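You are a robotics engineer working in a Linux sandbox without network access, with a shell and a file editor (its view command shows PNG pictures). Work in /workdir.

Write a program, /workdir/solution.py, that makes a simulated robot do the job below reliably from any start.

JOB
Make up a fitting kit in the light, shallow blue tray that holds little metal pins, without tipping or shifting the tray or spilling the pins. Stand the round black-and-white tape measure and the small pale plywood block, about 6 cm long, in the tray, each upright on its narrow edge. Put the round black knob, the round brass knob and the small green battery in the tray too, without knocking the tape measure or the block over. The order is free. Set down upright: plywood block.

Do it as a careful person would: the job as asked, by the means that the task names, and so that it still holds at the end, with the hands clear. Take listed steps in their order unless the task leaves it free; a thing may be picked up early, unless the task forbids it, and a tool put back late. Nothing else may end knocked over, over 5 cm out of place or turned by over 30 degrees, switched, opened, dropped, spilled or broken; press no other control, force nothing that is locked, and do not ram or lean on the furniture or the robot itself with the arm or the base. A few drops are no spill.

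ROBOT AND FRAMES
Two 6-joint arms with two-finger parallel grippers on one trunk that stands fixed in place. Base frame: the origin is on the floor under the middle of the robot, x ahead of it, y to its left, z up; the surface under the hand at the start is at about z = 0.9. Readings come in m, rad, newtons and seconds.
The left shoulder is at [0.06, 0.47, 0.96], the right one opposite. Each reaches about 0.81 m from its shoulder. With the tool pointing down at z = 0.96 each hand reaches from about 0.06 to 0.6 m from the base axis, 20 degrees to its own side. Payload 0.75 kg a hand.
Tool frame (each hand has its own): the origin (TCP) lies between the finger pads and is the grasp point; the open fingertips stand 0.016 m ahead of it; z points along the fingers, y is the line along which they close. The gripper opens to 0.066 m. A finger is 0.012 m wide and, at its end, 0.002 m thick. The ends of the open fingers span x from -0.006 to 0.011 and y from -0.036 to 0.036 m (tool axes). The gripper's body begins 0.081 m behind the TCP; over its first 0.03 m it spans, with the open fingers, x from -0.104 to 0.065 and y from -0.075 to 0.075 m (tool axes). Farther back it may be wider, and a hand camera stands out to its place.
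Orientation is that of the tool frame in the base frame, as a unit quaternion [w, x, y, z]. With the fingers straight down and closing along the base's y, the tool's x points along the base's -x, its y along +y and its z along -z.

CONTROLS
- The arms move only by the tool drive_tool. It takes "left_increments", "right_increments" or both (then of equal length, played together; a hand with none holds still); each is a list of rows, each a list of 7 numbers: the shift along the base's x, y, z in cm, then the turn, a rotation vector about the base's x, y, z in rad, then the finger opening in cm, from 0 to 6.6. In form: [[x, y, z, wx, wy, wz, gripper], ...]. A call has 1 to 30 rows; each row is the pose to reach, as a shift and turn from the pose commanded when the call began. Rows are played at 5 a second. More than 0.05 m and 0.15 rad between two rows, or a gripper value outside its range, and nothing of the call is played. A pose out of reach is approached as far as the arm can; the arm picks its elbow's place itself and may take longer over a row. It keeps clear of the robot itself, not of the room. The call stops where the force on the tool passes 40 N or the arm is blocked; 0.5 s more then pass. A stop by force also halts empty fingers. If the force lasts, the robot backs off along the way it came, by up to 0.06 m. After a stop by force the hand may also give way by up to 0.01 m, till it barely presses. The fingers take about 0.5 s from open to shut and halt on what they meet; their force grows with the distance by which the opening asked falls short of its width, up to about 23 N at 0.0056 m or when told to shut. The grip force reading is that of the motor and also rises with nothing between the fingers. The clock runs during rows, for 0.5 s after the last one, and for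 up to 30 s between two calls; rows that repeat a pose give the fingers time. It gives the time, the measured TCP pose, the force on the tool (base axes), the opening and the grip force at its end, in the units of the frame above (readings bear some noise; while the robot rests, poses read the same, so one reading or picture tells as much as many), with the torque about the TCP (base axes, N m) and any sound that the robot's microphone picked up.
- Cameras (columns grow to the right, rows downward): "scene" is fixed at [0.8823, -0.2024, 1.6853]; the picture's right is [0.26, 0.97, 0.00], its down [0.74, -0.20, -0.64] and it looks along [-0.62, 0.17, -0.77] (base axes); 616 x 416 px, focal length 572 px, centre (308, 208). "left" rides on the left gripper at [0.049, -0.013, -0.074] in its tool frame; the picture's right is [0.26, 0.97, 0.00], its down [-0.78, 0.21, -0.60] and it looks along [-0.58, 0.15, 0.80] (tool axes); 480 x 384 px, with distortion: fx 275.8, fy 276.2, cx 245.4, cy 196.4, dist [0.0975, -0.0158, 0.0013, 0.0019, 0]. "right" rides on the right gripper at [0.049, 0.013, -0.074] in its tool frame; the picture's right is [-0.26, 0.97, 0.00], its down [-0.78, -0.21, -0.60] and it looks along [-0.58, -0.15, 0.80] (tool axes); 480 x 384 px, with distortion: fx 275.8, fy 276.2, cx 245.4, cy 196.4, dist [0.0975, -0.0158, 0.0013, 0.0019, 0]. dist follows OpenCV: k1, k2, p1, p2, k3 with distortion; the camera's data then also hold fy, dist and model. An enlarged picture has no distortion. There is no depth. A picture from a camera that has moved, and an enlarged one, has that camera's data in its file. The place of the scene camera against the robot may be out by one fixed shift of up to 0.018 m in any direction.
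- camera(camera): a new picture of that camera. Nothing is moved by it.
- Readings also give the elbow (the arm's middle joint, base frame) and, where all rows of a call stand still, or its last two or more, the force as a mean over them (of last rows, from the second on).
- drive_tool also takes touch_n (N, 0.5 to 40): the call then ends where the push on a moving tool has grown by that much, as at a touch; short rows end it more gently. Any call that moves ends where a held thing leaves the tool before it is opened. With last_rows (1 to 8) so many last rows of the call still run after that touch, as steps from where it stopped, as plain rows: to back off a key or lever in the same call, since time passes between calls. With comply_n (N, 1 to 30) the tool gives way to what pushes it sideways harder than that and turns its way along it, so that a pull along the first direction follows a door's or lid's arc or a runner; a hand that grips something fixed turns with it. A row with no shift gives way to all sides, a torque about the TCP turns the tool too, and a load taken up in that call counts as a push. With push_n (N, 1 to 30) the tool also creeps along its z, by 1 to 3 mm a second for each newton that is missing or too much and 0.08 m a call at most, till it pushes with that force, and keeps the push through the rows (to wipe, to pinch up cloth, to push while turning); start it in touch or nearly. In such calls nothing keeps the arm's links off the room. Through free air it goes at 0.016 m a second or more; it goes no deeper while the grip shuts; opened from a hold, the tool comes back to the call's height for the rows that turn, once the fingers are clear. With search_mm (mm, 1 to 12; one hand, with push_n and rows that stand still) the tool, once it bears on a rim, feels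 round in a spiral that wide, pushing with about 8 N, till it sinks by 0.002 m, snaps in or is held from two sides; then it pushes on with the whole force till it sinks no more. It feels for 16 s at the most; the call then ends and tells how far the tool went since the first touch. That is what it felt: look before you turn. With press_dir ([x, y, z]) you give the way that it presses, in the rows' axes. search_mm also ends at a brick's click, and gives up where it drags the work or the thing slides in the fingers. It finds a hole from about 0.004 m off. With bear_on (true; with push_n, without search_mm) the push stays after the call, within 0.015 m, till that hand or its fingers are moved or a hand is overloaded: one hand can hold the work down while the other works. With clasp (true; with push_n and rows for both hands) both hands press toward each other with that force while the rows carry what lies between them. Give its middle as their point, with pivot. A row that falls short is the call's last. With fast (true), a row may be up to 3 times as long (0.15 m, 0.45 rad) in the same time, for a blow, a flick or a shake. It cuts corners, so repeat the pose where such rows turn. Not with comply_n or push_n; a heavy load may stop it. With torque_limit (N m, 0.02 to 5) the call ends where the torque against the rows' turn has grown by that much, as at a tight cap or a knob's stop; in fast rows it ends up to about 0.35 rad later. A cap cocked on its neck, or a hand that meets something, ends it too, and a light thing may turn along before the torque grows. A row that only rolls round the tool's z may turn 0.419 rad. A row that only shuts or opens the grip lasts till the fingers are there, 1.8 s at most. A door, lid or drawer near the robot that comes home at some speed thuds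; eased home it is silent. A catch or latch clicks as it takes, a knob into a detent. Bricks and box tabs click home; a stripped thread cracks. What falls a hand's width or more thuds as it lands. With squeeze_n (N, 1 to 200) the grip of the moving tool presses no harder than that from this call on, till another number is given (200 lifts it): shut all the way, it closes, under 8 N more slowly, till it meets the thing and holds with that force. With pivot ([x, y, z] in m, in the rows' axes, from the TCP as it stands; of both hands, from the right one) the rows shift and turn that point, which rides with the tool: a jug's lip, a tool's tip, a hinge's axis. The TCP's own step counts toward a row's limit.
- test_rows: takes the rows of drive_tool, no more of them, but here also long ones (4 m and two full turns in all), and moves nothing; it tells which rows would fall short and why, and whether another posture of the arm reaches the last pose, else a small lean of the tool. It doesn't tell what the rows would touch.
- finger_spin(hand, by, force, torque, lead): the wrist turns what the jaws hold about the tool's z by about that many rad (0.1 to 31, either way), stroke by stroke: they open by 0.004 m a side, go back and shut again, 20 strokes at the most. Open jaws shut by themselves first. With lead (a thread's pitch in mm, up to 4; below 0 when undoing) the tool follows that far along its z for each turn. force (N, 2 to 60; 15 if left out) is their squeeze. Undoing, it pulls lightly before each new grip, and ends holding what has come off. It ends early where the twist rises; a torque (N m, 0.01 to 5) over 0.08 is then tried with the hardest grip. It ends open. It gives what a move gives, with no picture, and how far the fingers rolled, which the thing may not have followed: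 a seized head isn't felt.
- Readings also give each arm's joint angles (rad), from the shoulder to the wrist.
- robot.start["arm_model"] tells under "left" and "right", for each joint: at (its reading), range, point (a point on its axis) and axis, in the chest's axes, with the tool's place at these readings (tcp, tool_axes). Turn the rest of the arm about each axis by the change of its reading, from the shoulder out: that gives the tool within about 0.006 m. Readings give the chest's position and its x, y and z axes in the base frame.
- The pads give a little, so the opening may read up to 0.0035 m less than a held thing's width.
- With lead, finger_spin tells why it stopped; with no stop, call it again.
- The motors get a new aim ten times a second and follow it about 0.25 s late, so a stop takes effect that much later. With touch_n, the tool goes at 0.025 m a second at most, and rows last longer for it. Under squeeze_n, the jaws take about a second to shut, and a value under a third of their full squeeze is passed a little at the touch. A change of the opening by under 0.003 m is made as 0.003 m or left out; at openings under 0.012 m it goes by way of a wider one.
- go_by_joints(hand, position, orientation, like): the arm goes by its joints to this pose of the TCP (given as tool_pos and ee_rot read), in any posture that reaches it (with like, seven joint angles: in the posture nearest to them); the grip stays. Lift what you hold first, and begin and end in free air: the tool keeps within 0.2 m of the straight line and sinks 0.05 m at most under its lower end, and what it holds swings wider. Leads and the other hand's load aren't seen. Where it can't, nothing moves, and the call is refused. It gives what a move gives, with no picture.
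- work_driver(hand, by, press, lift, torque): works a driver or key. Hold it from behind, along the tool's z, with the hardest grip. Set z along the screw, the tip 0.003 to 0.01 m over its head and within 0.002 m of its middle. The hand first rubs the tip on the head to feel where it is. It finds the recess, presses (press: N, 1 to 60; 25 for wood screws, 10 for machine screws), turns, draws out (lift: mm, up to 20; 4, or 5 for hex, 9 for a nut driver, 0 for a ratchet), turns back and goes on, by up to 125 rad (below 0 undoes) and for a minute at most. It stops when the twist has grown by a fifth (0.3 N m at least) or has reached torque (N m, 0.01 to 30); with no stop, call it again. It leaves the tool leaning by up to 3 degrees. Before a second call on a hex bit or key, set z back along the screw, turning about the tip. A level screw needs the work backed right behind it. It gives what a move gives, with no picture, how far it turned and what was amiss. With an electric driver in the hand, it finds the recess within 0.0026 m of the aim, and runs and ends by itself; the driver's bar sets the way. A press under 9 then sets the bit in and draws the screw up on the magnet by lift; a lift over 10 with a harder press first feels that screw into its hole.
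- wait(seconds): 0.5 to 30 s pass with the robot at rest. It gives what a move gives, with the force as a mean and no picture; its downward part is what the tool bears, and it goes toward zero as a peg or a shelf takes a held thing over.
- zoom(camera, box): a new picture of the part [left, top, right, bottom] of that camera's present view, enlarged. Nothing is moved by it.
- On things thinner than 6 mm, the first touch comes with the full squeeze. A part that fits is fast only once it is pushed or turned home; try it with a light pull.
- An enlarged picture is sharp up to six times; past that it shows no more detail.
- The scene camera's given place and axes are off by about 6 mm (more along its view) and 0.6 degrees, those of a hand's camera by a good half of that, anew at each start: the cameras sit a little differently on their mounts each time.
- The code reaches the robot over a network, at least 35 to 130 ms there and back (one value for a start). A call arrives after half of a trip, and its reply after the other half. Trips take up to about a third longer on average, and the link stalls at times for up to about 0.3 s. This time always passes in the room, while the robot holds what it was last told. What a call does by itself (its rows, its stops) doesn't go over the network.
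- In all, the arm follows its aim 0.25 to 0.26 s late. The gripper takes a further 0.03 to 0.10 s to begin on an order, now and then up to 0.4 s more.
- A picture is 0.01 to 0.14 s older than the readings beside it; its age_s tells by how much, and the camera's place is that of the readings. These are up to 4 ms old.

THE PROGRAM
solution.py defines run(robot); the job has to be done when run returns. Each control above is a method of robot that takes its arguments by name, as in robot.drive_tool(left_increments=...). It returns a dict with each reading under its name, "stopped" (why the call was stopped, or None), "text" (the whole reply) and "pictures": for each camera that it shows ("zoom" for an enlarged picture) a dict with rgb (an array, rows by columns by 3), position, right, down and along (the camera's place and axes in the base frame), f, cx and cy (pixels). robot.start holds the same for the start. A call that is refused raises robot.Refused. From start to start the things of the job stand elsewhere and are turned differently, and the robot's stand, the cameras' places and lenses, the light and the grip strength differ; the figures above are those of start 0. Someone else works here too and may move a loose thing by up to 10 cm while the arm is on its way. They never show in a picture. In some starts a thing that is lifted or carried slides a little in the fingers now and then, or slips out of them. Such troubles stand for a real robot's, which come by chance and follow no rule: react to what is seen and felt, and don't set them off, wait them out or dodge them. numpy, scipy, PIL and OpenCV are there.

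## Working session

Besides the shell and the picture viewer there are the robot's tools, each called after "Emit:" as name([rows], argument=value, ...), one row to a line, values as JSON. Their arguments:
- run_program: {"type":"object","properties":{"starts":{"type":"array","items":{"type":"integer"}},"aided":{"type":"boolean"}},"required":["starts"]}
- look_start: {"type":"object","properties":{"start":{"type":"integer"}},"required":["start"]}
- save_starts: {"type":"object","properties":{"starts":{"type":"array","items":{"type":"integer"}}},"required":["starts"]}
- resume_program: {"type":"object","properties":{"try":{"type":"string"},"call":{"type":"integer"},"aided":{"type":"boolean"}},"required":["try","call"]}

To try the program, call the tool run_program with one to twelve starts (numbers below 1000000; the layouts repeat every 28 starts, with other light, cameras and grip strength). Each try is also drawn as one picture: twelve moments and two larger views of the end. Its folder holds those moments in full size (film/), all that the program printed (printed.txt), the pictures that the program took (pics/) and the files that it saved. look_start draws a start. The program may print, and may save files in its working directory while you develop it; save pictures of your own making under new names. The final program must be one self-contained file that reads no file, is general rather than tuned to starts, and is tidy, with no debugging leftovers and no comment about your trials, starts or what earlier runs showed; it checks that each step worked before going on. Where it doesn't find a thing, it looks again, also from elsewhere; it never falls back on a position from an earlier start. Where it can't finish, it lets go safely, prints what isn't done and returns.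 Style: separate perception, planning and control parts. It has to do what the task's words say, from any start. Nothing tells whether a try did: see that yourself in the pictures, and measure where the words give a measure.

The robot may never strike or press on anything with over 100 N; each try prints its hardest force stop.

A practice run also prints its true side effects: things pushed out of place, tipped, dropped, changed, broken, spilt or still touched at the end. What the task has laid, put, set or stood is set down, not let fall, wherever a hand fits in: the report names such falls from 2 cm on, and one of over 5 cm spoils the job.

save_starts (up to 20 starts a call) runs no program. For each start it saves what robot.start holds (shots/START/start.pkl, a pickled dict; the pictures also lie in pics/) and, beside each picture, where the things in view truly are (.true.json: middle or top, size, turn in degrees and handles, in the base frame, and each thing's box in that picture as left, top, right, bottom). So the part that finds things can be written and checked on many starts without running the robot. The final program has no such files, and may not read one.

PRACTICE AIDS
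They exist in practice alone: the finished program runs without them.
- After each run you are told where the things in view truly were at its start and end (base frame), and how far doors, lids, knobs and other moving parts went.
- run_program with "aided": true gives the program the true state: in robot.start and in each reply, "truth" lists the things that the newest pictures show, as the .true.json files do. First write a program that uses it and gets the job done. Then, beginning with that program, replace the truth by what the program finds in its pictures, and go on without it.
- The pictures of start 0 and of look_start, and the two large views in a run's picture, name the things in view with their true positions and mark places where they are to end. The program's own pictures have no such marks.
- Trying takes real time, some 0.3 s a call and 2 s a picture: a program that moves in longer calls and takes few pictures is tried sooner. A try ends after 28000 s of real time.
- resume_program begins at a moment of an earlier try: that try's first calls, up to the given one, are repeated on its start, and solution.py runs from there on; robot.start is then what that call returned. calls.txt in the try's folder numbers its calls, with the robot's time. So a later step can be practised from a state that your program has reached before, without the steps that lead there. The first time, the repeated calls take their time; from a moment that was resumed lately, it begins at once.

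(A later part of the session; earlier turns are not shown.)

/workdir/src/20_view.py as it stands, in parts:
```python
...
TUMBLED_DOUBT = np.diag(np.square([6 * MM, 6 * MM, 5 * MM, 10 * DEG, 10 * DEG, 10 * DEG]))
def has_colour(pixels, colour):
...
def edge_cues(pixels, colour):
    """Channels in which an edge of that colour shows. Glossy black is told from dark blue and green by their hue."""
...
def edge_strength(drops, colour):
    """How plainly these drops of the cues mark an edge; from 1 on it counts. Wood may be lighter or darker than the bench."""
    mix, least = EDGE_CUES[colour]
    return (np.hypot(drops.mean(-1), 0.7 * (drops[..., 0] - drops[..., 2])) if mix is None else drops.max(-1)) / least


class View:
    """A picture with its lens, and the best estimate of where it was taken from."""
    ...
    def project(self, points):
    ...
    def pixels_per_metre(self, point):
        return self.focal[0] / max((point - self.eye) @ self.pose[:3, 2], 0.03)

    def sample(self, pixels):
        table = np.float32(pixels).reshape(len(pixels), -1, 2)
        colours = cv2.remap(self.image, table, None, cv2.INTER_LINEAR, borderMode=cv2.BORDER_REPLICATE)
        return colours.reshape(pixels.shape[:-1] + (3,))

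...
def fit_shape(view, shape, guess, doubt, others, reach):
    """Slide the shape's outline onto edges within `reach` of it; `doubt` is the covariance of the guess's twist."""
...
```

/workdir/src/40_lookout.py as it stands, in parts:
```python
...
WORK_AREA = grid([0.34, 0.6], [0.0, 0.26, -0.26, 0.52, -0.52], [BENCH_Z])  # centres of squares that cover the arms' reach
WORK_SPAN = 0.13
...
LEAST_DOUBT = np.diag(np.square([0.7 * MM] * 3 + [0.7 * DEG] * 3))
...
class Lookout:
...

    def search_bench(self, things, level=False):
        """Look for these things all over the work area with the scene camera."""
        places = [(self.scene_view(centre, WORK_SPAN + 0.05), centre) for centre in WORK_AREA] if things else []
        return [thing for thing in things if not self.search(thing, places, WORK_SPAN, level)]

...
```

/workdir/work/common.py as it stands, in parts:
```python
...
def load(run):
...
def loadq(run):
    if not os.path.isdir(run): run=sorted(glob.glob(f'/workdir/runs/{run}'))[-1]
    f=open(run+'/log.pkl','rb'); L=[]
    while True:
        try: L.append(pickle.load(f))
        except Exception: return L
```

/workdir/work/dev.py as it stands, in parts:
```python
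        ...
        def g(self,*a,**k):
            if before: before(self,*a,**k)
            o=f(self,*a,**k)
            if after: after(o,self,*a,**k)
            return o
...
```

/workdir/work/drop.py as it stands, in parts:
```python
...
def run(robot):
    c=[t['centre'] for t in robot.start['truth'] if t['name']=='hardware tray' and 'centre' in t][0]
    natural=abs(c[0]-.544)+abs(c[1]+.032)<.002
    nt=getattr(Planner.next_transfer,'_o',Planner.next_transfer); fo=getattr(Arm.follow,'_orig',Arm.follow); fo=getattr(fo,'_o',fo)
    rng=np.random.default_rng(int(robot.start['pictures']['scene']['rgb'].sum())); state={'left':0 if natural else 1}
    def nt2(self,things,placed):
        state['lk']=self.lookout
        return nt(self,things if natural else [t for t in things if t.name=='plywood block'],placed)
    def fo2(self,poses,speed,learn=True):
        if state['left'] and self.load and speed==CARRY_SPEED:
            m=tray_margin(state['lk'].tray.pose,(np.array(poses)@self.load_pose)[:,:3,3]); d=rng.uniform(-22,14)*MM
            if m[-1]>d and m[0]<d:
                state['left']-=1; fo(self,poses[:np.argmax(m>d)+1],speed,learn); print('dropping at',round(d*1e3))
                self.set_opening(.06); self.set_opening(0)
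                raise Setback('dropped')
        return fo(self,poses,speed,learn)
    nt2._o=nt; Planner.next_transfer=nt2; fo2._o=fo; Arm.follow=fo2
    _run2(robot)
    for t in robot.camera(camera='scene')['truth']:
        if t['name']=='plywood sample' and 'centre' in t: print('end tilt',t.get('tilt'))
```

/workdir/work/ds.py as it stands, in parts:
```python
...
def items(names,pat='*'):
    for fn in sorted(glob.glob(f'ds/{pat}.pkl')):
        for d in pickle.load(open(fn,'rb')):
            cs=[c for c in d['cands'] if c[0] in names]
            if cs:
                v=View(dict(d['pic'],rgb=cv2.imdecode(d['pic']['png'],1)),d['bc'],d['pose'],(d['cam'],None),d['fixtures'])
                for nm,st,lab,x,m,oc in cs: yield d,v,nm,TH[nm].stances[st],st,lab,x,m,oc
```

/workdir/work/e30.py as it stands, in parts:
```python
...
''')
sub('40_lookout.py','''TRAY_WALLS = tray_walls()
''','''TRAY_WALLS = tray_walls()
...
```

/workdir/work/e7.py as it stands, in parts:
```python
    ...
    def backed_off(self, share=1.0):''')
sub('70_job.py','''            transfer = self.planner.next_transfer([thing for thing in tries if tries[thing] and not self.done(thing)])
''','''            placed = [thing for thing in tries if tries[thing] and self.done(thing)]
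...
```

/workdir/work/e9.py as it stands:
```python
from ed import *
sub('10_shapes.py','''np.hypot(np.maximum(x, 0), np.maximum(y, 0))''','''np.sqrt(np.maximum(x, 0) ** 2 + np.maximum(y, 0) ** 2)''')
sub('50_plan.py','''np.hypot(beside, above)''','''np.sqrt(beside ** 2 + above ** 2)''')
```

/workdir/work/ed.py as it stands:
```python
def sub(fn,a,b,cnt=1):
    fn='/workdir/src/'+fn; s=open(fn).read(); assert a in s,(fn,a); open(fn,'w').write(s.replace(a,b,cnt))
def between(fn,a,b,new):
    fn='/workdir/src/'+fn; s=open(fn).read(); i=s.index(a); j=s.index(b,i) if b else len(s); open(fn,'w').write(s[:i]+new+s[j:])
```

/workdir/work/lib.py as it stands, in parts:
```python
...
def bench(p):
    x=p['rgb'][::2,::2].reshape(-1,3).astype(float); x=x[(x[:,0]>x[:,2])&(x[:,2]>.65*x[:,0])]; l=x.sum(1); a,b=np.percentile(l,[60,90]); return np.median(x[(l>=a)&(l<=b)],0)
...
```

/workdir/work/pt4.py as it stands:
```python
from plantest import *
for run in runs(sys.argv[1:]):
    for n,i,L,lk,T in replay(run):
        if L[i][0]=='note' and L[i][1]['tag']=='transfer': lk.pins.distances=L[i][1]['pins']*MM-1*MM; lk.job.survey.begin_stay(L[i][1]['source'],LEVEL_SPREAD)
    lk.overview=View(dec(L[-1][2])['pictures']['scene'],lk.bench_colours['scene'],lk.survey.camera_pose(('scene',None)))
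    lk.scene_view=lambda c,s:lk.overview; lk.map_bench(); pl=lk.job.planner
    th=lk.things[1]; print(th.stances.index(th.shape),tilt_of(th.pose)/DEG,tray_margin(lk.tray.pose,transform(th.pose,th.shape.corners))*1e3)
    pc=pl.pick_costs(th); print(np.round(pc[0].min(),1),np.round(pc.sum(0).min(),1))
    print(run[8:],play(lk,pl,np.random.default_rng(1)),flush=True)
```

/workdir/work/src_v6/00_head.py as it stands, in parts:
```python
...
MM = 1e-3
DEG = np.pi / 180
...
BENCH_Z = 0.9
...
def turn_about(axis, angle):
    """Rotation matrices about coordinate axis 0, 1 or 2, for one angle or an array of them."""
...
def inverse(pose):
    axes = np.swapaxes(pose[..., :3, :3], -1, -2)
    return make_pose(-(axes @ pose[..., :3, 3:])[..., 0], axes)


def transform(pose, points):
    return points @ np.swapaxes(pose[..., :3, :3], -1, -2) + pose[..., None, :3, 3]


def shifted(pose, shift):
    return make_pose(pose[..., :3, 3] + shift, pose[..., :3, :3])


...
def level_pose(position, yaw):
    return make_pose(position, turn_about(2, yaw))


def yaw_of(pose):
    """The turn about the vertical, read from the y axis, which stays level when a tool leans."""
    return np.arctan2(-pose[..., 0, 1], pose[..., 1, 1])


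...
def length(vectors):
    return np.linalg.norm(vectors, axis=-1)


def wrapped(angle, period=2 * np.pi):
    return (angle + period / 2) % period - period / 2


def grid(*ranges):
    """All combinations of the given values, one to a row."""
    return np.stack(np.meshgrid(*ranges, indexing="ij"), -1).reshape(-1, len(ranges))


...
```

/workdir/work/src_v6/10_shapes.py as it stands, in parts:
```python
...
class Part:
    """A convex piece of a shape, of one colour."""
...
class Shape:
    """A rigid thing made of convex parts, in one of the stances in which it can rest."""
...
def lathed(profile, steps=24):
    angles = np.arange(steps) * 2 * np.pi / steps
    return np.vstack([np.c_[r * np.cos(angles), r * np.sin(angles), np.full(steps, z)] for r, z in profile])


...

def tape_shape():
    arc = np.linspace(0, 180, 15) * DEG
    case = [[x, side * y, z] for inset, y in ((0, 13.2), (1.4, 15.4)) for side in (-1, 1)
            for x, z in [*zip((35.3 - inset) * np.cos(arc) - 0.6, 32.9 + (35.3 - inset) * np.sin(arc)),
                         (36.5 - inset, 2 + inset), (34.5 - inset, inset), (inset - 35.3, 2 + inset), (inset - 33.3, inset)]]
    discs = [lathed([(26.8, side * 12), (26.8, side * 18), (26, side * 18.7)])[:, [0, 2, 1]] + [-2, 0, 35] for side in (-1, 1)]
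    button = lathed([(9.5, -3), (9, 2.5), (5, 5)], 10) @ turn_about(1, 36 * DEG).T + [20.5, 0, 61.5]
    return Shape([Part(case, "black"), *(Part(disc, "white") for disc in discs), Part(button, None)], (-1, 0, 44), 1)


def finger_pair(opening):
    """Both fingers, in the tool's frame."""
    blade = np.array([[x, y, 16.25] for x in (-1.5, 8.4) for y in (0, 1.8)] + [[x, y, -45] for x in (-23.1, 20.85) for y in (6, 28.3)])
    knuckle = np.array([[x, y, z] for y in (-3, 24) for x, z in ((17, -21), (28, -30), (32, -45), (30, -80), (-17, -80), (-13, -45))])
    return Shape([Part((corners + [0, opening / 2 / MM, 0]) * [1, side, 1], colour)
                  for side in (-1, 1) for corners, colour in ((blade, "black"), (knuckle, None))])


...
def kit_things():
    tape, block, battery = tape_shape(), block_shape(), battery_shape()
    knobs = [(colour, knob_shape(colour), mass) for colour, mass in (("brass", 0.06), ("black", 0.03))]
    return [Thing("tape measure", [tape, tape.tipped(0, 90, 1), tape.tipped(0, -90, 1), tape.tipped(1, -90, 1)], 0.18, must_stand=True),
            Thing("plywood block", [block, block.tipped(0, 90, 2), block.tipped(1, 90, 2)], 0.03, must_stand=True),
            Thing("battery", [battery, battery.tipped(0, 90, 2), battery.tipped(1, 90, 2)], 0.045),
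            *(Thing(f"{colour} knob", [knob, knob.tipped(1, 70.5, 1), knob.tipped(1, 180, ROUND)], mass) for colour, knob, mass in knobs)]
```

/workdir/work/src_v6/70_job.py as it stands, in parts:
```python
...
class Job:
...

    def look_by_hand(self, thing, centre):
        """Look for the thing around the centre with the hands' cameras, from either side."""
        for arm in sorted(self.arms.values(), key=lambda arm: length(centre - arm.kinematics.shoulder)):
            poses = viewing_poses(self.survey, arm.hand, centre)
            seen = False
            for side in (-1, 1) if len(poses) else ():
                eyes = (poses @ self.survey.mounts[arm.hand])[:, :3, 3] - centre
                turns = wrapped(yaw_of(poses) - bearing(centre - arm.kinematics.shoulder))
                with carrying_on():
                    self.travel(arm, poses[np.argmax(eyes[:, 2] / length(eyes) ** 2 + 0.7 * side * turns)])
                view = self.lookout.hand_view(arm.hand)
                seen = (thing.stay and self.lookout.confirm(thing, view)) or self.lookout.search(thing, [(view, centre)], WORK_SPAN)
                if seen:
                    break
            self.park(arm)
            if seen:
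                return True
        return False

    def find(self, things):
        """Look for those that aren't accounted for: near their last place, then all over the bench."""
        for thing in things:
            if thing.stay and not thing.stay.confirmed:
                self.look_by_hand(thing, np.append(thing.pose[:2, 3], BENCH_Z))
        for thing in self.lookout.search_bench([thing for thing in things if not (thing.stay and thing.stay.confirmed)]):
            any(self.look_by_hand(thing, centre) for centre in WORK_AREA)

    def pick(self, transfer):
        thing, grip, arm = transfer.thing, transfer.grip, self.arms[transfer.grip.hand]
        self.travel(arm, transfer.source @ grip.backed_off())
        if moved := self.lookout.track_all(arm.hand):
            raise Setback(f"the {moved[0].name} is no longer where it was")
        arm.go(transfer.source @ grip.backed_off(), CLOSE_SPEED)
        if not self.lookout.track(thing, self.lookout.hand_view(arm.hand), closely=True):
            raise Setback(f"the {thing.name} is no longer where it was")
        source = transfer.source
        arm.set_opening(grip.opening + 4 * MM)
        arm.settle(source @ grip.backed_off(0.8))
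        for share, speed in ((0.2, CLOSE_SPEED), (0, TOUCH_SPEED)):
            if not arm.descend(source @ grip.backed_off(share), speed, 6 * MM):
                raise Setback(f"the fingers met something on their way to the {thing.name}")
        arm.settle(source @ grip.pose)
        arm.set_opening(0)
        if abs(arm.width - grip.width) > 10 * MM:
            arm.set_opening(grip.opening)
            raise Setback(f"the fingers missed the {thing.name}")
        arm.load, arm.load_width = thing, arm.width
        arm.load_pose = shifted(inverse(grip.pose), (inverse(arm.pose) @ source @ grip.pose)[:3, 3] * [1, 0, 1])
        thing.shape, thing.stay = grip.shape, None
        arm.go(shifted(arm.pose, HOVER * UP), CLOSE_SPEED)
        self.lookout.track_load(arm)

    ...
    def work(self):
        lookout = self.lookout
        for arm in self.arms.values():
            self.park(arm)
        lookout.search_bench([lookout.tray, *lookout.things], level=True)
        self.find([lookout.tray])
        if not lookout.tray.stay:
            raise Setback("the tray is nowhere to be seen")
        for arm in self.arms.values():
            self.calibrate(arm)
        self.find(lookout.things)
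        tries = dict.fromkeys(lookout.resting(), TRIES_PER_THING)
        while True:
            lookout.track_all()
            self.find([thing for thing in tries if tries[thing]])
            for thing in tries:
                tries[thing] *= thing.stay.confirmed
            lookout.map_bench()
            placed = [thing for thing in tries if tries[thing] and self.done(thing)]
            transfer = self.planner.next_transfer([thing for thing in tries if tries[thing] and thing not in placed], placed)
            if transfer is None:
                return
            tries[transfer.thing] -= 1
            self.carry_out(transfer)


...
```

View /workdir/work/p.png

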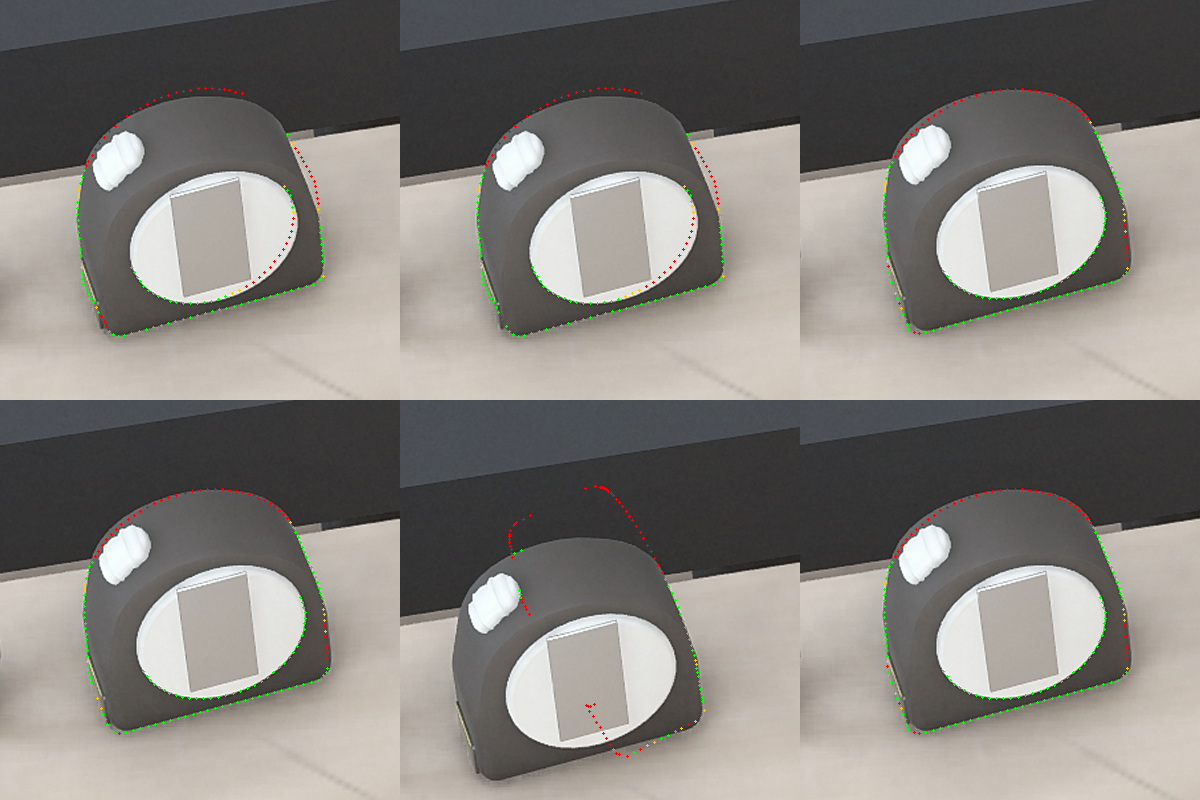

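```bash
cd /workdir; sed -n 1,140p src/20_view.py
```

```text
# ======================================================================================
# Perception, part 1: finding a shape in one picture.
# Colours are reckoned as multiples of the bench's colour, which takes out light and cast.
# ======================================================================================

# Per colour: the mix of red, green and blue that drops on leaving it, and the least drop that counts.
EDGE_CUES = {
    "blue": ((-1, 0, 1), 0.06),
    "green": ((-0.5, 1, -0.5), 0.05),
    "brass": ((1, 0, -1), 0.07),
    "black": ((-0.15, -0.25, -0.6), 0.06),
    "white": ((0.15, 0.25, 0.6), 0.12),
    "wood": (None, 0.014),
}
MAP_MARGIN = 50
FOUND_DOUBT = np.diag(np.square([8 * MM, 8 * MM, 4 * MM, 2 * DEG, 2 * DEG, 10 * DEG]))
TUMBLED_DOUBT = np.diag(np.square([6 * MM, 6 * MM, 5 * MM, 10 * DEG, 10 * DEG, 10 * DEG]))


def has_colour(pixels, colour):
    red, green, blue = np.moveaxis(pixels, -1, 0)
    if colour == "blue":
        return (blue > 1.6 * red) & (blue > 1.2 * green) & (blue - red > 0.14)
    if colour == "green":
        return (green > 1.3 * red) & (green > 1.15 * blue) & (green > 0.15)
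    if colour == "brass":
        return (blue < 0.68 * green) & (green > 0.6 * red) & (red > 0.85 * green) & (red > 0.3)
    if colour == "black":
        return (pixels.max(-1) < 0.6) & (blue - red < 0.16) & (blue > 0.9 * red - 0.01) & (green < 1.15 * blue + 0.02)
    return (red > 0.3) & (blue > 0.68 * red) & (blue < 1.3 * red) & (green > 0.8 * red) & (green < 1.2 * red)


def edge_cues(pixels, colour):
    """Channels in which an edge of that colour shows. Glossy black is told from dark blue and green by their hue."""
    mix = EDGE_CUES[colour][0]
    if mix is None:
        return pixels
    cues = [pixels @ np.float32(mix)]
    if colour == "black":
        red, other = pixels[..., 0], pixels[..., 1:].max(-1)
        cues.append(-0.9 * np.maximum((other - red) / (other + red + 0.15), 0))
    return np.stack(cues, -1)


def edge_strength(drops, colour):
    """How plainly these drops of the cues mark an edge; from 1 on it counts. Wood may be lighter or darker than the bench."""
    mix, least = EDGE_CUES[colour]
    return (np.hypot(drops.mean(-1), 0.7 * (drops[..., 0] - drops[..., 2])) if mix is None else drops.max(-1)) / least


class View:
    """A picture with its lens, and the best estimate of where it was taken from."""

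    def __init__(self, picture, bench_colour, pose, source=None, fixtures=()):
        self.image = picture["rgb"].astype(np.float32) / np.float32(bench_colour)
        self.size = np.array(self.image.shape[1::-1])
        self.focal = np.array([picture["f"], picture.get("fy", picture["f"])])
        self.centre = np.array([picture["cx"], picture["cy"]]) - 0.5
        self.distortion = np.array(picture.get("dist", np.zeros(5)), float)
        self.pose = pose
        self.source = source  # the camera's name and its arm's joint readings
        self.fixtures = fixtures  # (shape, pose) of the robot's own parts

    @property
    def eye(self):
        return self.pose[:3, 3]

    def project(self, points):
        local = (points - self.eye) @ self.pose[:3, :3]
        x, y = np.moveaxis(local[..., :2] / np.maximum(local[..., 2:], 1e-4), -1, 0)
        k1, k2, p1, p2, _ = self.distortion
        a, b = np.clip(x, -1.2, 1.2), np.clip(y, -1.2, 1.2)
        square = a * a + b * b
        gain = 1 + square * (k1 + k2 * square)
        return self.centre + self.focal * np.stack([x * gain + 2 * p1 * a * b + p2 * (square + 2 * a * a),
                                                    y * gain + 2 * p2 * a * b + p1 * (square + 2 * b * b)], -1)

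    def on_level(self, pixels, z):
        """The points at height z that show at these pixels; those above the horizon come out far away."""
        flat = ((pixels - self.centre) / self.focal).reshape(-1, 1, 2)
        flat = cv2.undistortPoints(flat, np.eye(3), self.distortion)[:, 0]
        rays = np.c_[flat, np.ones(len(flat))] @ self.pose[:3, :3].T
        return self.eye + rays * ((z - self.eye[2]) / np.minimum(rays[:, 2:], -1e-3))

    def frames(self, pixels, border=3):
        return ((pixels >= border) & (pixels <= self.size - 1 - border)).all(-1)

    def pixels_per_metre(self, point):
        return self.focal[0] / max((point - self.eye) @ self.pose[:3, 2], 0.03)

    def sample(self, pixels):
        table = np.float32(pixels).reshape(len(pixels), -1, 2)
        colours = cv2.remap(self.image, table, None, cv2.INTER_LINEAR, borderMode=cv2.BORDER_REPLICATE)
        return colours.reshape(pixels.shape[:-1] + (3,))

    def shows(self, points, others, colour=None):
        """Which points are in the picture, with no other (shape, pose) in front, and none of that colour behind."""
        shows = self.frames(self.project(points))
        for shape, pose in [*self.fixtures, *others]:
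            local = transform(inverse(pose), np.vstack([self.eye, points]))
            entry = shape.entry(local[0], local[1:], 1.5 * MM)
            shows &= np.isinf(entry) if shape.colour == colour else entry > 1
        return shows

    def outline(self, shape, pose, others=(), samples=130):
        eye = transform(inverse(pose), self.eye[None])[0]
        spacing = 2 * np.pi * shape.radius / samples
        points, tangents, colours = shape.outline(eye, spacing)
        points, tangents = transform(pose, points), tangents @ pose[:3, :3].T
        shows = self.shows(points, others, shape.colour)
        points, tangents, colours = points[shows], tangents[shows], colours[shows]
        pixels = self.project(points)
        steps = (self.project(points + 0.01 * spacing * tangents) - pixels) * 100
        extents = np.maximum(length(steps), 1e-6)
        return Outline(points, pixels, steps[:, ::-1] * [1, -1] / extents[:, None], extents, colours,
                       shows.mean() if len(shows) else 0.0)

    def can_tell(self, shape, pose, others):
        """Whether enough of the shape would show at this pose, and large enough, to judge by."""
        return self.pixels_per_metre(pose[:3, 3]) * shape.radius > 19 and self.outline(shape, pose, others).share_in_view > 0.4

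    def edge_offsets(self, outline, reach):
        """How far (pixels, along its normal) the likeliest edge is from each point, and whether there is one."""
        across = np.arange(-reach - 3, reach + 4)
        drops = np.zeros((len(outline.pixels), len(across)))
        for colour in np.unique(outline.colours):
            chosen = outline.colours == colour
            normals = outline.normals[chosen, None, None]
            along = np.arange(-5, 6) if colour == "wood" else np.arange(-1, 2)
            profiles = self.sample(outline.pixels[chosen, None, None] + normals * across[:, None, None]
                                   + normals[..., ::-1] * [1, -1] * along[:, None]).mean(2)
            drops[chosen] = edge_strength(ndimage.correlate1d(edge_cues(profiles, colour), [0.3, 0.7, 0, -0.7, -0.3], axis=1), colour)
        before, here, after = drops[:, 2:-4], drops[:, 3:-3], drops[:, 4:-2]
        merit = np.minimum(here, 4 + 0.1 * here) * np.exp(-(across[3:-3] / reach) ** 2)
        merit *= (here >= before) & (here > after) & (here > 1)
        best = np.arange(len(merit)), merit.argmax(1)
        bend = np.minimum(before[best] - 2 * here[best] + after[best], -1e-6)
        return across[3:-3][best[1]] + np.clip((before[best] - after[best]) / (2 * bend), -1, 1), merit[best] > 0
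```

```bash
cd /workdir/work; cat mkds.py; cat s2.py | head -40; ls -la *.pkl 2>/dev/null | head; ls ../runs/*/log.pkl | sed 's/.*runs.//; s/.log.pkl//; s/_start/:/' | tr '\n' ' '
```

```text
import os; os.environ['OMP_NUM_THREADS']=os.environ['OPENBLAS_NUM_THREADS']='1'
from replay import *
cv2.setNumThreads(1)
def go(run):
    fn='ds/'+run.split('/')[-1]+'.pkl'
    if os.path.exists(fn): return
    rng=np.random.default_rng(0); out=[]; first=True
    def handle(lk,T,k,o,n):
        cam=k['camera']; p=list(dec(o)['pictures'].values())[0]; v=lk.view_of(p,cam); cands=[]
        centre=v.on_level(v.size[None]/2.,BENCH_Z)[0]
        for nm in ('plywood block','black knob','tape measure','battery','brass knob'):
            th=lk.by[nm]
            if nm not in T: continue
            oc=lk.occluders(th); true=np.array(T[nm]['centre'])+lk.off
            ok=th.stay and length(th.middle-true)<.007 and (T[nm].get('tilt',0)<20)==(th.shape is th.stances[0])
            if ok and v.pixels_per_metre(th.middle)*th.shape.radius>=20 and v.outline(th.shape,th.pose,oc).share_in_view>=.4:
                m=best_fit(v,th.shape,th.pose,LEAST_DOUBT*9,oc); cands.append((nm,th.stances.index(th.shape),'true',lk.in_tray(th),m,oc))
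            if nm in ('plywood block','black knob') and length(centre-v.eye)<1.5 and rng.random()<.6:
                F=[m for m in search_for_shape(v,th.stances,centre,min(.13,300/v.pixels_per_metre(centre)),oc) if m.quality>.4]
                far=[m for m in F if length(transform(m.pose,m.shape.middle[None])[0]-true)>.03][:2]
                near=[m for m in F if ok and m.shape is not th.shape and length(transform(m.pose,m.shape.middle[None])[0]-true)<=.03][:1]
                for lab,m in [('far',m) for m in far]+[('near',m) for m in near]:
                    m=best_fit(v,m.shape,m.pose,TUMBLED_DOUBT,oc)
                    if m.share_in_view>=.4 and m.quality>.45: cands.append((nm,th.stances.index(m.shape),lab,length(transform(m.pose,m.shape.middle[None])[0]-true),m,oc))
        p.pop('rgb')
        if cands: out.append(dict(run=run,n=n,cam=cam,pic=p,bc=lk.bench_colours[cam],pose=v.pose,fixtures=v.fixtures,cands=cands))
    for n,i,L,lk,T in replay(run):
        name,k,o=L[i]
        if first:
            first=False
            for j,(a,kk,oo) in enumerate([x for x in L if x[0]!='note'][:28]):
                if a=='zoom': handle(lk,T,kk,oo,j)
        if name in('zoom','camera') and not any(a.load for a in lk.job.arms.values()) and rng.random()<(.15 if name=='zoom' else .8): handle(lk,T,k,o,n)
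    pickle.dump(out,open(fn,'wb')); print(run,len(out),flush=True)
if __name__=='__main__':
    import multiprocessing as mp
    with mp.Pool(2) as P: P.map(go,runs(sys.argv[1:]),1)
from s1 import *
ims=[]
for run,nm in (('011_start50','plywood block'),('009_start16','tray'),('009_start17','tape measure'),('011_start55','tape measure'),('011_start53','tape measure'),('007_start8','tape measure')):
    L=loadq('../runs/'+run); r=Fake(dec(L[0][2])); job=Job(r); lk=job.lookout; C=[x for x in L if x[0]!='note']; cnt=[]
    i=[x[0] for x in C].index('zoom'); j=i+[x[0] for x in C[i:]].index('drive_tool')
    for a in job.arms.values(): a.read(C[i-1][2])
    r.zoom=zoomer(C[i:j],cnt); ex=lk.examine
    def examine(th,f,hv,db):
        o=ex(th,f,hv,db)
        if th.name==nm:
            v=lk.close_up(f.shape,f.pose); oc=lk.occluders(th); m=best_fit(v,f.shape,f.pose,db,oc)
            if nm!='tape measure' or o[0]: ims.append(showfit(v,f.shape,m.pose,oc,300,f'{run[9:]} w{lk.credit(th,f):.2f} c{lk.credit(th,m):.2f} q{m.quality:.2f} v{m.share_in_view:.2f} t{tilt_of(m.pose)/DEG:.1f} z{m.pose[2,3]*1e3-900:.0f}'))
        return o
    lk.examine=examine
    lk.search_bench([lk.tray,*lk.things[:2]],level=True)
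sheet(ims[:24],6,'p.png')
-rw-r--r-- 1 agent agent    420432 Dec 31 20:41 d2.pkl
-rw-r--r-- 1 agent agent    744141 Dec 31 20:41 d3.pkl
-rw-r--r-- 1 agent agent   1003947 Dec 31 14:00 err.pkl
-rw-r--r-- 1 agent agent    381864 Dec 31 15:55 lag.pkl
-rw-r--r-- 1 agent agent   1109761 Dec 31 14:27 pinmap.pkl
-rw-r--r-- 1 agent agent    317883 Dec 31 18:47 q6.pkl
-rw-r--r-- 1 agent agent 120343481 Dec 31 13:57 views.pkl
-rw-r--r-- 1 agent agent 120353903 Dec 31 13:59 views2.pkl
003:0 004:0 005:1 005:14 005:16 005:2 005:27 005:3 005:5 005:6 006:5 007:0 007:1 007:10 007:11 007:12 007:2 007:3 007:4 007:6 007:7 007:8 007:9 009:0 009:1 009:12 009:13 009:14 009:15 009:16 009:17 009:2 009:3 009:4 009:6 011:33 011:37 011:46 011:47 011:48 011:49 011:50 011:51 011:52 011:53 011:54 011:55 013:122 013:123 013:144 014:122 014:123 014:144 014:209 014:210 014:211 014:212 014:213 014:214 014:215 014:216 014:217 016:218 016:219 016:224 016:225 016:229 016:230 016:232 016:233 016:236 017:220 017:221 017:222 017:223 017:224 017:225 017:229 017:230 017:232 017:233 017:236 019:293 019:294 019:296 019:297 019:298 019:299 019:300 019:302 019:303 019:304 
```

```bash
cd /workdir/work; cat ds.py; ls ds | wc -l; cat > s6.py <<'E'
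import os; os.environ['OMP_NUM_THREADS']=os.environ['OPENBLAS_NUM_THREADS']='1'
from replay import *
cv2.setNumThreads(1)
TH={t.name:t for t in kit_things()}
def go(fn):
    out=[]
    for d in pickle.load(open(fn,'rb')):
        cs=[c for c in d['cands'] if c[0] in('tape measure','black knob')]
        if not cs: continue
        p=dict(d['pic']); p['rgb']=cv2.imdecode(p['png'],1); v=View(p,d['bc'],d['pose'],None,d['fixtures'])
        for nm,s,lab,x,m,oc in cs:
            f=fit_shape(v,TH[nm].stances[s],shifted(m.pose,np.array([1,-1,.5])*MM),LEAST_DOUBT*9 if lab=='true' else TUMBLED_DOUBT,oc,4*MM)
            out.append((d['run'][8:],d['n'],nm,lab,d['cam']=='scene',f.quality-(f.support-f.least_support)/2,f.pose))
    return out
if __name__=='__main__':
    import multiprocessing as mp
    with mp.Pool(2) as P: R=sum(P.map(go,sorted(glob.glob('ds/*.pkl')),1),[])
    pickle.dump(R,open(sys.argv[1],'wb')); print(len(R))
E
time python s6.py s6a.pkl
cat > e31.py <<'E'
from ed import *
sub('20_view.py','''            drops[chosen] = edge_strength(ndimage.correlate1d(edge_cues(profiles, colour), [0.3, 0.7, 0, -0.7, -0.3], axis=1), colour)
''','''            changes = ndimage.correlate1d(edge_cues(profiles, colour), [0.3, 0.7, 0, -0.7, -0.3], axis=1)
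            if colour == "black":  # it may be the lighter of two blacks
                both_black = ndimage.minimum_filter1d(has_colour(profiles, colour), 7, axis=1)
                changes[both_black, 0] = np.abs(changes[both_black, 0])
            drops[chosen] = edge_strength(changes, colour)
''')
E
python e31.py; python s6.py s6b.pkl; python s5.py | tail -4
cat > s7.py <<'E'
import pickle,numpy as np,sys
A,B=(pickle.load(open(f,'rb')) for f in sys.argv[1:3]); np.set_printoptions(precision=2,suppress=True,linewidth=200)
for nm in('tape measure','black knob'):
  for lab in('true','near','far'):
    for sc in(True,False):
        I=[i for i,a in enumerate(A) if a[2:5]==(nm,lab,sc)]
        if I:
            a,b=(np.array([X[i][5] for i in I]) for X in(A,B)); q=[1,5,20,50] if lab=='true' else [50,90,98,100]
            print(nm,lab,'scene' if sc else 'hand',len(I),np.percentile(a,q),np.percentile(b,q),'shift',np.percentile([np.linalg.norm((A[i][6]-B[i][6])[:3,3])*1e3 for i in I],[50,90,99]))
E
python s7.py s6a.pkl s6b.pkl
```

```text
from replay import *
TH={t.name:t for t in kit_things()}
def items(names,pat='*'):
    for fn in sorted(glob.glob(f'ds/{pat}.pkl')):
        for d in pickle.load(open(fn,'rb')):
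            cs=[c for c in d['cands'] if c[0] in names]
            if cs:
                v=View(dict(d['pic'],rgb=cv2.imdecode(d['pic']['png'],1)),d['bc'],d['pose'],(d['cam'],None),d['fixtures'])
                for nm,st,lab,x,m,oc in cs: yield d,v,nm,TH[nm].stances[st],st,lab,x,m,oc
27
1395
1395
[ 0.3 -0.3  0.9] [ 374.2 -140.7  900.4] -84 0.91 0.89 -> [ 373.1 -141.2  898.9] -83 [0.83, 0.74, 1.0, 1.0, 0.78]
[ 0.3 -0.3  0.9] [ 373.  -138.6  896.4] -108 0.51 0.36 -> [ 372.2 -141.2  897.9] -83 [0.84, 0.75, 1.0, 1.0, 0.8]
[ 0.3 -0.3  0.9] [ 376.5 -139.9  899.7] -79 0.75 0.7 -> [ 373.1 -141.2  898.8] -83 [0.83, 0.74, 1.0, 1.0, 0.78]
[ 373.  -141.2  898.7] -83 [0.83, 0.75, 1.0, 1.0, 0.79]
tape measure true scene 443 [0.69 0.75 0.81 0.88] [0.72 0.78 0.82 0.89] shift [0.   0.04 0.5 ]
tape measure true hand 129 [0.59 0.66 0.76 0.9 ] [0.59 0.66 0.76 0.9 ] shift [0.   0.01 0.41]
black knob true scene 434 [0.73 0.89 0.95 0.99] [0.74 0.89 0.95 0.99] shift [0.   0.   0.03]
black knob true hand 76 [0.24 0.52 0.76 0.91] [0.23 0.52 0.76 0.91] shift [0.   0.01 0.13]
black knob near scene 176 [0.77 1.   1.   1.  ] [0.79 1.   1.   1.  ] shift [0.02 0.92 4.22]
black knob near hand 23 [0.69 0.92 0.96 0.96] [0.7  0.92 0.96 0.96] shift [0.   0.96 1.45]
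black knob far scene 36 [0.43 0.63 0.71 0.71] [0.45 0.63 0.71 0.71] shift [0.   1.   2.41]
black knob far hand 78 [0.5  0.69 0.75 0.75] [0.5  0.7  0.75 0.75] shift [0.   0.33 1.27]
real	0m13.730s
user	0m25.702s
sys	0m0.423s
```

```bash
cd /workdir/work; cat > shapefit4.py <<'E'
import os; os.environ['OMP_NUM_THREADS']=os.environ['OPENBLAS_NUM_THREADS']='1'
from ds import *
cv2.setNumThreads(1)
D=[]
for d,v,nm,sh,st,lab,x,m,oc in items(['tape measure']):
    if lab=='true' and st==0 and m.share_in_view>.7 and m.support>.7: D.append((v,m.pose,oc,d['run'],d['cam']))
seen={}; E=[]
for x in D:
    key=(x[3],x[4],int(yaw_of(x[1])/.3)); seen[key]=seen.get(key,0)+1
    if seen[key]<=(1 if x[4]=='scene' else 2): E.append(x)
D=E; del E; print(len(D),flush=True)
P0=dict(cx=-.6,front=35,back=-36,rb=2,y0=13.2,y1=15.4,ins=1.4,dr=26.8,dx=-2,dz=35,dy=18,hx=37,hy=9,hz=8,rz=35.3,fz=2)
def make(p):
    arc=np.linspace(0,180,15)*DEG; g=type('g',(),p)
    case=[[x,side*y,z] for inset,y in((0,g.y0),(g.ins,g.y1)) for side in(-1,1)
          for x,z in[*zip((35.3-inset)*np.cos(arc)+g.cx,68.2-g.rz+(g.rz-inset)*np.sin(arc)),(g.front-inset,g.fz+inset),(g.front-g.fz-inset,inset),(inset+g.back,g.rb+inset),(inset+g.back+g.rb,inset)]]
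    discs=[lathed([(g.dr,side*12),(g.dr,side*g.dy),(g.dr-.8,side*(g.dy+.7))])[:,[0,2,1]]+[g.dx,0,g.dz] for side in(-1,1)]
    button=lathed([(9.5,-3),(9,2.5),(5,5)],10)@turn_about(1,36*DEG).T+[20.5,0,61.5]
    return Shape([Part(case,'black'),*(Part(d,'white') for d in discs),Part(button,None),Part(grid([33,g.hx],[-g.hy,g.hy],[0,g.hz]),None)],(-1,0,44),1)
def one(a):
    p,k=a; sh=make(p) if p else tape_shape(); o=[]
    for v,pose,oc,_,cam in D[k::2]:
        f=fit_shape(v,sh,pose,LEAST_DOUBT*9,oc,2*MM); r=pose[:3,3]-v.eye; o.append((f.quality-(f.support-f.least_support)/2,(f.pose-pose)[:3,3]@r/(r@r)))
    return o
import multiprocessing as mp
with mp.Pool(2) as Q:
    ev=lambda p:np.array(sum(Q.map(one,[(p,0),(p,1)]),[]))
    rep=lambda e:(e[:,0].mean().round(3),np.percentile(e[:,0],[2,10,50]).round(2).tolist(),'scale%',(np.median(e[:,1])*100).round(2))
    print('old',rep(ev(None)),flush=True); p=P0; e=ev(p); print(rep(e),flush=True); t0=time.time()
    for step in(.6,.3,.3,.15):
        for k in p:
            if time.time()-t0>500: break
            for s in(1,-1):
                moved=False
                while True:
                    q=dict(p); q[k]=round(p[k]+s*step*(3 if k in('hy','hz') else 1),2); f=ev(q)
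                    if f[:,0].mean()>e[:,0].mean()+.0007: p,e,moved=q,f,True
                    else: break
                if moved: break
        print(rep(e),p,flush=True)
E
timeout 570 python shapefit4.py
```

```text
98
old (np.float64(0.889), [0.66, 0.74, 0.9], 'scale%', np.float64(0.01))
(np.float64(0.883), [0.63, 0.74, 0.9], 'scale%', np.float64(0.03))
(np.float64(0.899), [0.64, 0.75, 0.92], 'scale%', np.float64(0.01)) {'cx': -0.6, 'front': 35.6, 'back': -36, 'rb': 3.8, 'y0': 13.2, 'y1': 15.4, 'ins': 1.4, 'dr': 26.8, 'dx': -2, 'dz': 35, 'dy': 18.6, 'hx': 37, 'hy': 9, 'hz': 8, 'rz': 35.3, 'fz': 2}
(np.float64(0.905), [0.68, 0.79, 0.93], 'scale%', np.float64(0.12)) {'cx': -0.6, 'front': 35.6, 'back': -36, 'rb': 3.8, 'y0': 13.2, 'y1': 15.7, 'ins': 1.4, 'dr': 26.8, 'dx': -2, 'dz': 35.6, 'dy': 18.6, 'hx': 37, 'hy': 9, 'hz': 8, 'rz': 35.3, 'fz': 2}
(np.float64(0.905), [0.68, 0.79, 0.93], 'scale%', np.float64(0.12)) {'cx': -0.6, 'front': 35.6, 'back': -36, 'rb': 3.8, 'y0': 13.2, 'y1': 15.7, 'ins': 1.4, 'dr': 26.8, 'dx': -2, 'dz': 35.6, 'dy': 18.6, 'hx': 37, 'hy': 9, 'hz': 8, 'rz': 35.3, 'fz': 2}
(np.float64(0.909), [0.68, 0.79, 0.93], 'scale%', np.float64(0.11)) {'cx': -0.75, 'front': 35.6, 'back': -36, 'rb': 3.65, 'y0': 13.2, 'y1': 15.7, 'ins': 1.4, 'dr': 26.8, 'dx': -2, 'dz': 35.6, 'dy': 18.6, 'hx': 37, 'hy': 9, 'hz': 8, 'rz': 35.45, 'fz': 2}
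```

```bash
cd /workdir/work; cat > e32.py <<'E'
from ed import *
between('10_shapes.py','def tape_shape():','def finger_pair','''def tape_shape():
    arc = np.linspace(0, 180, 15) * DEG
    case = [[x, side * y, z] for inset, y in ((0, 13.2), (1.4, 15.7)) for side in (-1, 1)
            for x, z in [*zip((35.3 - inset) * np.cos(arc) - 0.7, 32.8 + (35.4 - inset) * np.sin(arc)),
                         (35.6 - inset, 2 + inset), (33.6 - inset, inset), (inset - 36, 3.7 + inset), (inset - 32.3, inset)]]
    discs = [lathed([(26.8, side * 12), (26.8, side * 18.5), (26, side * 19.2)])[:, [0, 2, 1]] + [-2, 0, 35.6] for side in (-1, 1)]
    button = lathed([(9.5, -3), (9, 2.5), (5, 5)], 10) @ turn_about(1, 36 * DEG).T + [20.5, 0, 61.5]
    hook = grid([33, 37], [-9, 9], [0, 8])
    return Shape([Part(case, "black"), *(Part(disc, "white") for disc in discs), Part(button, None), Part(hook, None)], (-1, 0, 44), 1)


''')
sub('70_job.py','def look_by_hand(self, thing, centre):','def look_by_hand(self, thing, centre, level):')
sub('70_job.py','[(view, centre)], WORK_SPAN)','[(view, centre)], WORK_SPAN, level)')
between('70_job.py','    def find(self','    def pick(self','''    def find(self, things, level=False):
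        """Look for those that aren't accounted for: near their last place, then all over the bench."""
        for thing in things:
            if thing.stay and not thing.stay.confirmed:
                self.look_by_hand(thing, np.append(thing.pose[:2, 3], BENCH_Z), level)
        for thing in self.lookout.search_bench([thing for thing in things if not (thing.stay and thing.stay.confirmed)], level):
            any(self.look_by_hand(thing, centre, level) for centre in WORK_AREA)

''')
sub('70_job.py','''        self.find(lookout.things)
''','''        self.find(lookout.things, level=True)
        self.find(lookout.things)
''')
sub('40_lookout.py','def search_bench(self, things, level=False):','def search_bench(self, things, level):')
E
python e32.py
cat > g1.py <<'E'
from ds import *
rows=[]; seen={}
F={'top':lambda:grid(np.arange(-8,8,.25),np.arange(-29,29,.25),[50])[:,[1,0,2]].reshape(64,-1,3)}
for d,v,nm,sh,st,lab,x,m,oc in items(['plywood block']):
    if lab!='true' or st or d['cam']!='scene' or m.share_in_view<.95 or d['run'] in seen or v.pixels_per_metre(m.pose[:3,3])<2500: continue
    seen[d['run']]=1
    t=[t for t in loadq(d['run'])[0][2]['truth'] if t['name']=='plywood sample' and 'centre' in t]
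    if not t or length(np.array(t[0]['centre'][:2])-m.pose[:2,3])>.015: continue
    P=m.pose
    if abs(wrapped(yaw_of(P)-(t[0]['yaw']+90)*DEG))>1.5: P=P@level_pose((0,0,0),np.pi)
    eye=transform(inverse(P),v.eye[None])[0]; s=np.sign(eye[1]); ims=[]
    for pts in(F['top'](),grid(np.arange(49,1,-.25),np.arange(-29,29,.25),[9*s])[:,[1,2,0]].reshape(192,-1,3)):
        g=np.log(v.sample(v.project(transform(P,pts*MM))).mean(-1)); g=ndimage.gaussian_filter(g,(1,3))-ndimage.gaussian_filter(g,20); ims.append(np.clip(128+g*4000,0,255).astype(np.uint8))
    im=cv2.cvtColor(np.vstack(ims),cv2.COLOR_GRAY2BGR); cv2.putText(im,f"{d['run'][8:]} {s:+.0f} {abs(eye[1])/length(eye):.2f}",(2,250),0,.5,(0,255,255),1); rows.append((s,-abs(eye[1]),np.pad(im,((0,4),(0,4),(0,0)))))
    if len(rows)==18: break
rows=[r[2] for r in sorted(rows,key=lambda r:r[:2])]
while len(rows)%6: rows.append(rows[0]*0)
cv2.imwrite('p.png',np.vstack([np.hstack(rows[i:i+6]) for i in range(0,len(rows),6)]))
E
python g1.py
```

```text
(no output)
```

View /workdir/work/p.png

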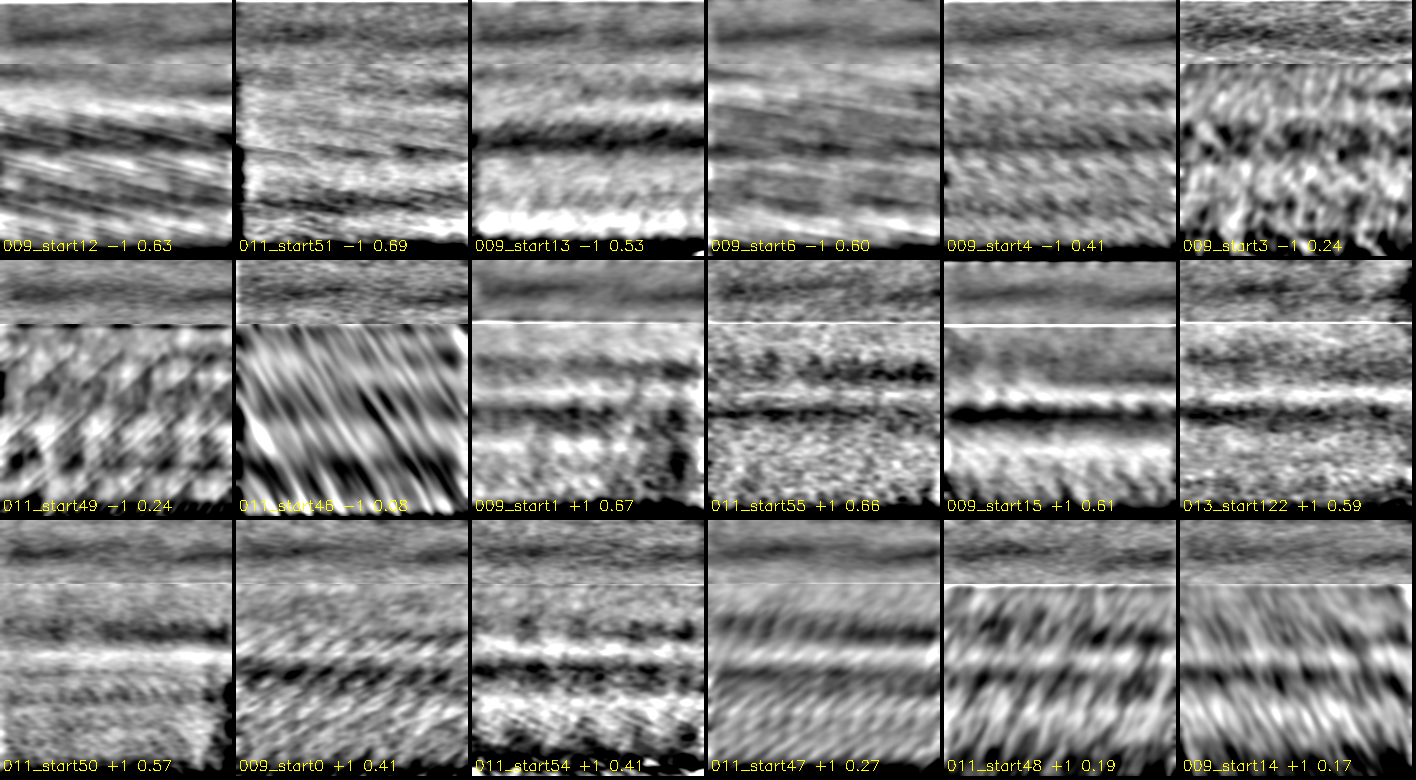

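```bash
cd /workdir/work; python pt4.py 019_start299 2>&1 | cut -c1-400; sed -n 1,45p plantest.py | cut -c1-220; cat ../runs/018_start302/pics/231_zoom.json | cut -c1-500
```

```text
2 59.22403938340658 [-1.7 -1.2  7.5  8.  49.8 50.3 59.  59.5]
100.0 100.0
019_start299 tape-r20@0.37,0.01 tape-l55:8.1 bat-l30:2.2 brs-r25:1.9 blk-r30:8.0 LEFT ['plywood block'] (22s 255MB)
from world import *
import resource
SN={'tray':'tray','tape measure':'tape','black knob':'blk','brass knob':'brs','plywood block':'ply','battery':'bat'}
def play(lk,pl,rng,verbose=True):
    out=[]; t0=time.time(); todo=lambda:[t for t in lk.resting() if not (lk.in_tray(t) and (t.stands or not t.must_stand))]
    for _ in range(14):
        tr=pl.next_transfer(todo(),[t for t in lk.resting() if t not in todo()])
        if tr is None: break
        g=tr.grip; ld=pl.landing(tr,inverse(g.pose)) if setattr(tr.thing,'stay',None) is None else 0
        out.append(f"{SN[tr.thing.name]}-{g.hand[0]}{round(np.arccos(-g.pose[2,2])/DEG)}{'W' if g.width>.04 else ''}"+(f":{pl.layout[0].cost:.1f}" if tr.into_tray else f"@{tr.target[0,3]:.2f},{tr.target[1,3]:.2f}")+('' i
        P=(ld@inverse(g.pose)) if ld is not None else tr.target; P=level_pose(P[:3,3]+rng.normal(size=3)*[1.2e-3,1.2e-3,0],yaw_of(P)+rng.normal()*.015)
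        tr.thing.shape=g.shape; tr.thing.stay=Stay(P,P,None,True)
    return ' '.join(out)+(f' LEFT {[t.name for t in todo()]}' if todo() else '')+f' ({time.time()-t0:.0f}s {resource.getrusage(0).ru_maxrss//1024}MB)'
def true_world(s):
    r=Fake(start(s)); sv=Survey(r.start); lk=Lookout(r,sv,{}); T=truths({'truth':truth(s)})
    for t in [lk.tray]+lk.things:
        if t.name in T: t.shape=t.stances[0]; t.stay=sv.begin_stay(T[t.name],LEVEL_SPREAD)
    lk.pins=pickle.load(open('pinmap.pkl','rb'))
    lk.scene_view=lambda c,s:lk.overview; lk.map_bench()
    return lk,Planner(sv,lk)
if __name__=='__main__':
    for a in sys.argv[1:]:
        if a.isdigit(): lk,pl=true_world(int(a)); print(a,len(lk.resting()),play(lk,pl,np.random.default_rng(1)),flush=True)
        else:
            for run in runs([a]): job=world(run); print(run[8:],play(job.lookout,job.planner,np.random.default_rng(1)),flush=True)
{"position": [0.9973, -0.1056, 1.6282], "right": [0.0512, 0.9987, 0.0], "down": [0.7131, -0.0366, -0.7001], "along": [-0.6992, 0.0358, -0.7141], "f": 1055.9, "cx": 99.3, "cy": 46.9, "age_s": 0.101}
```

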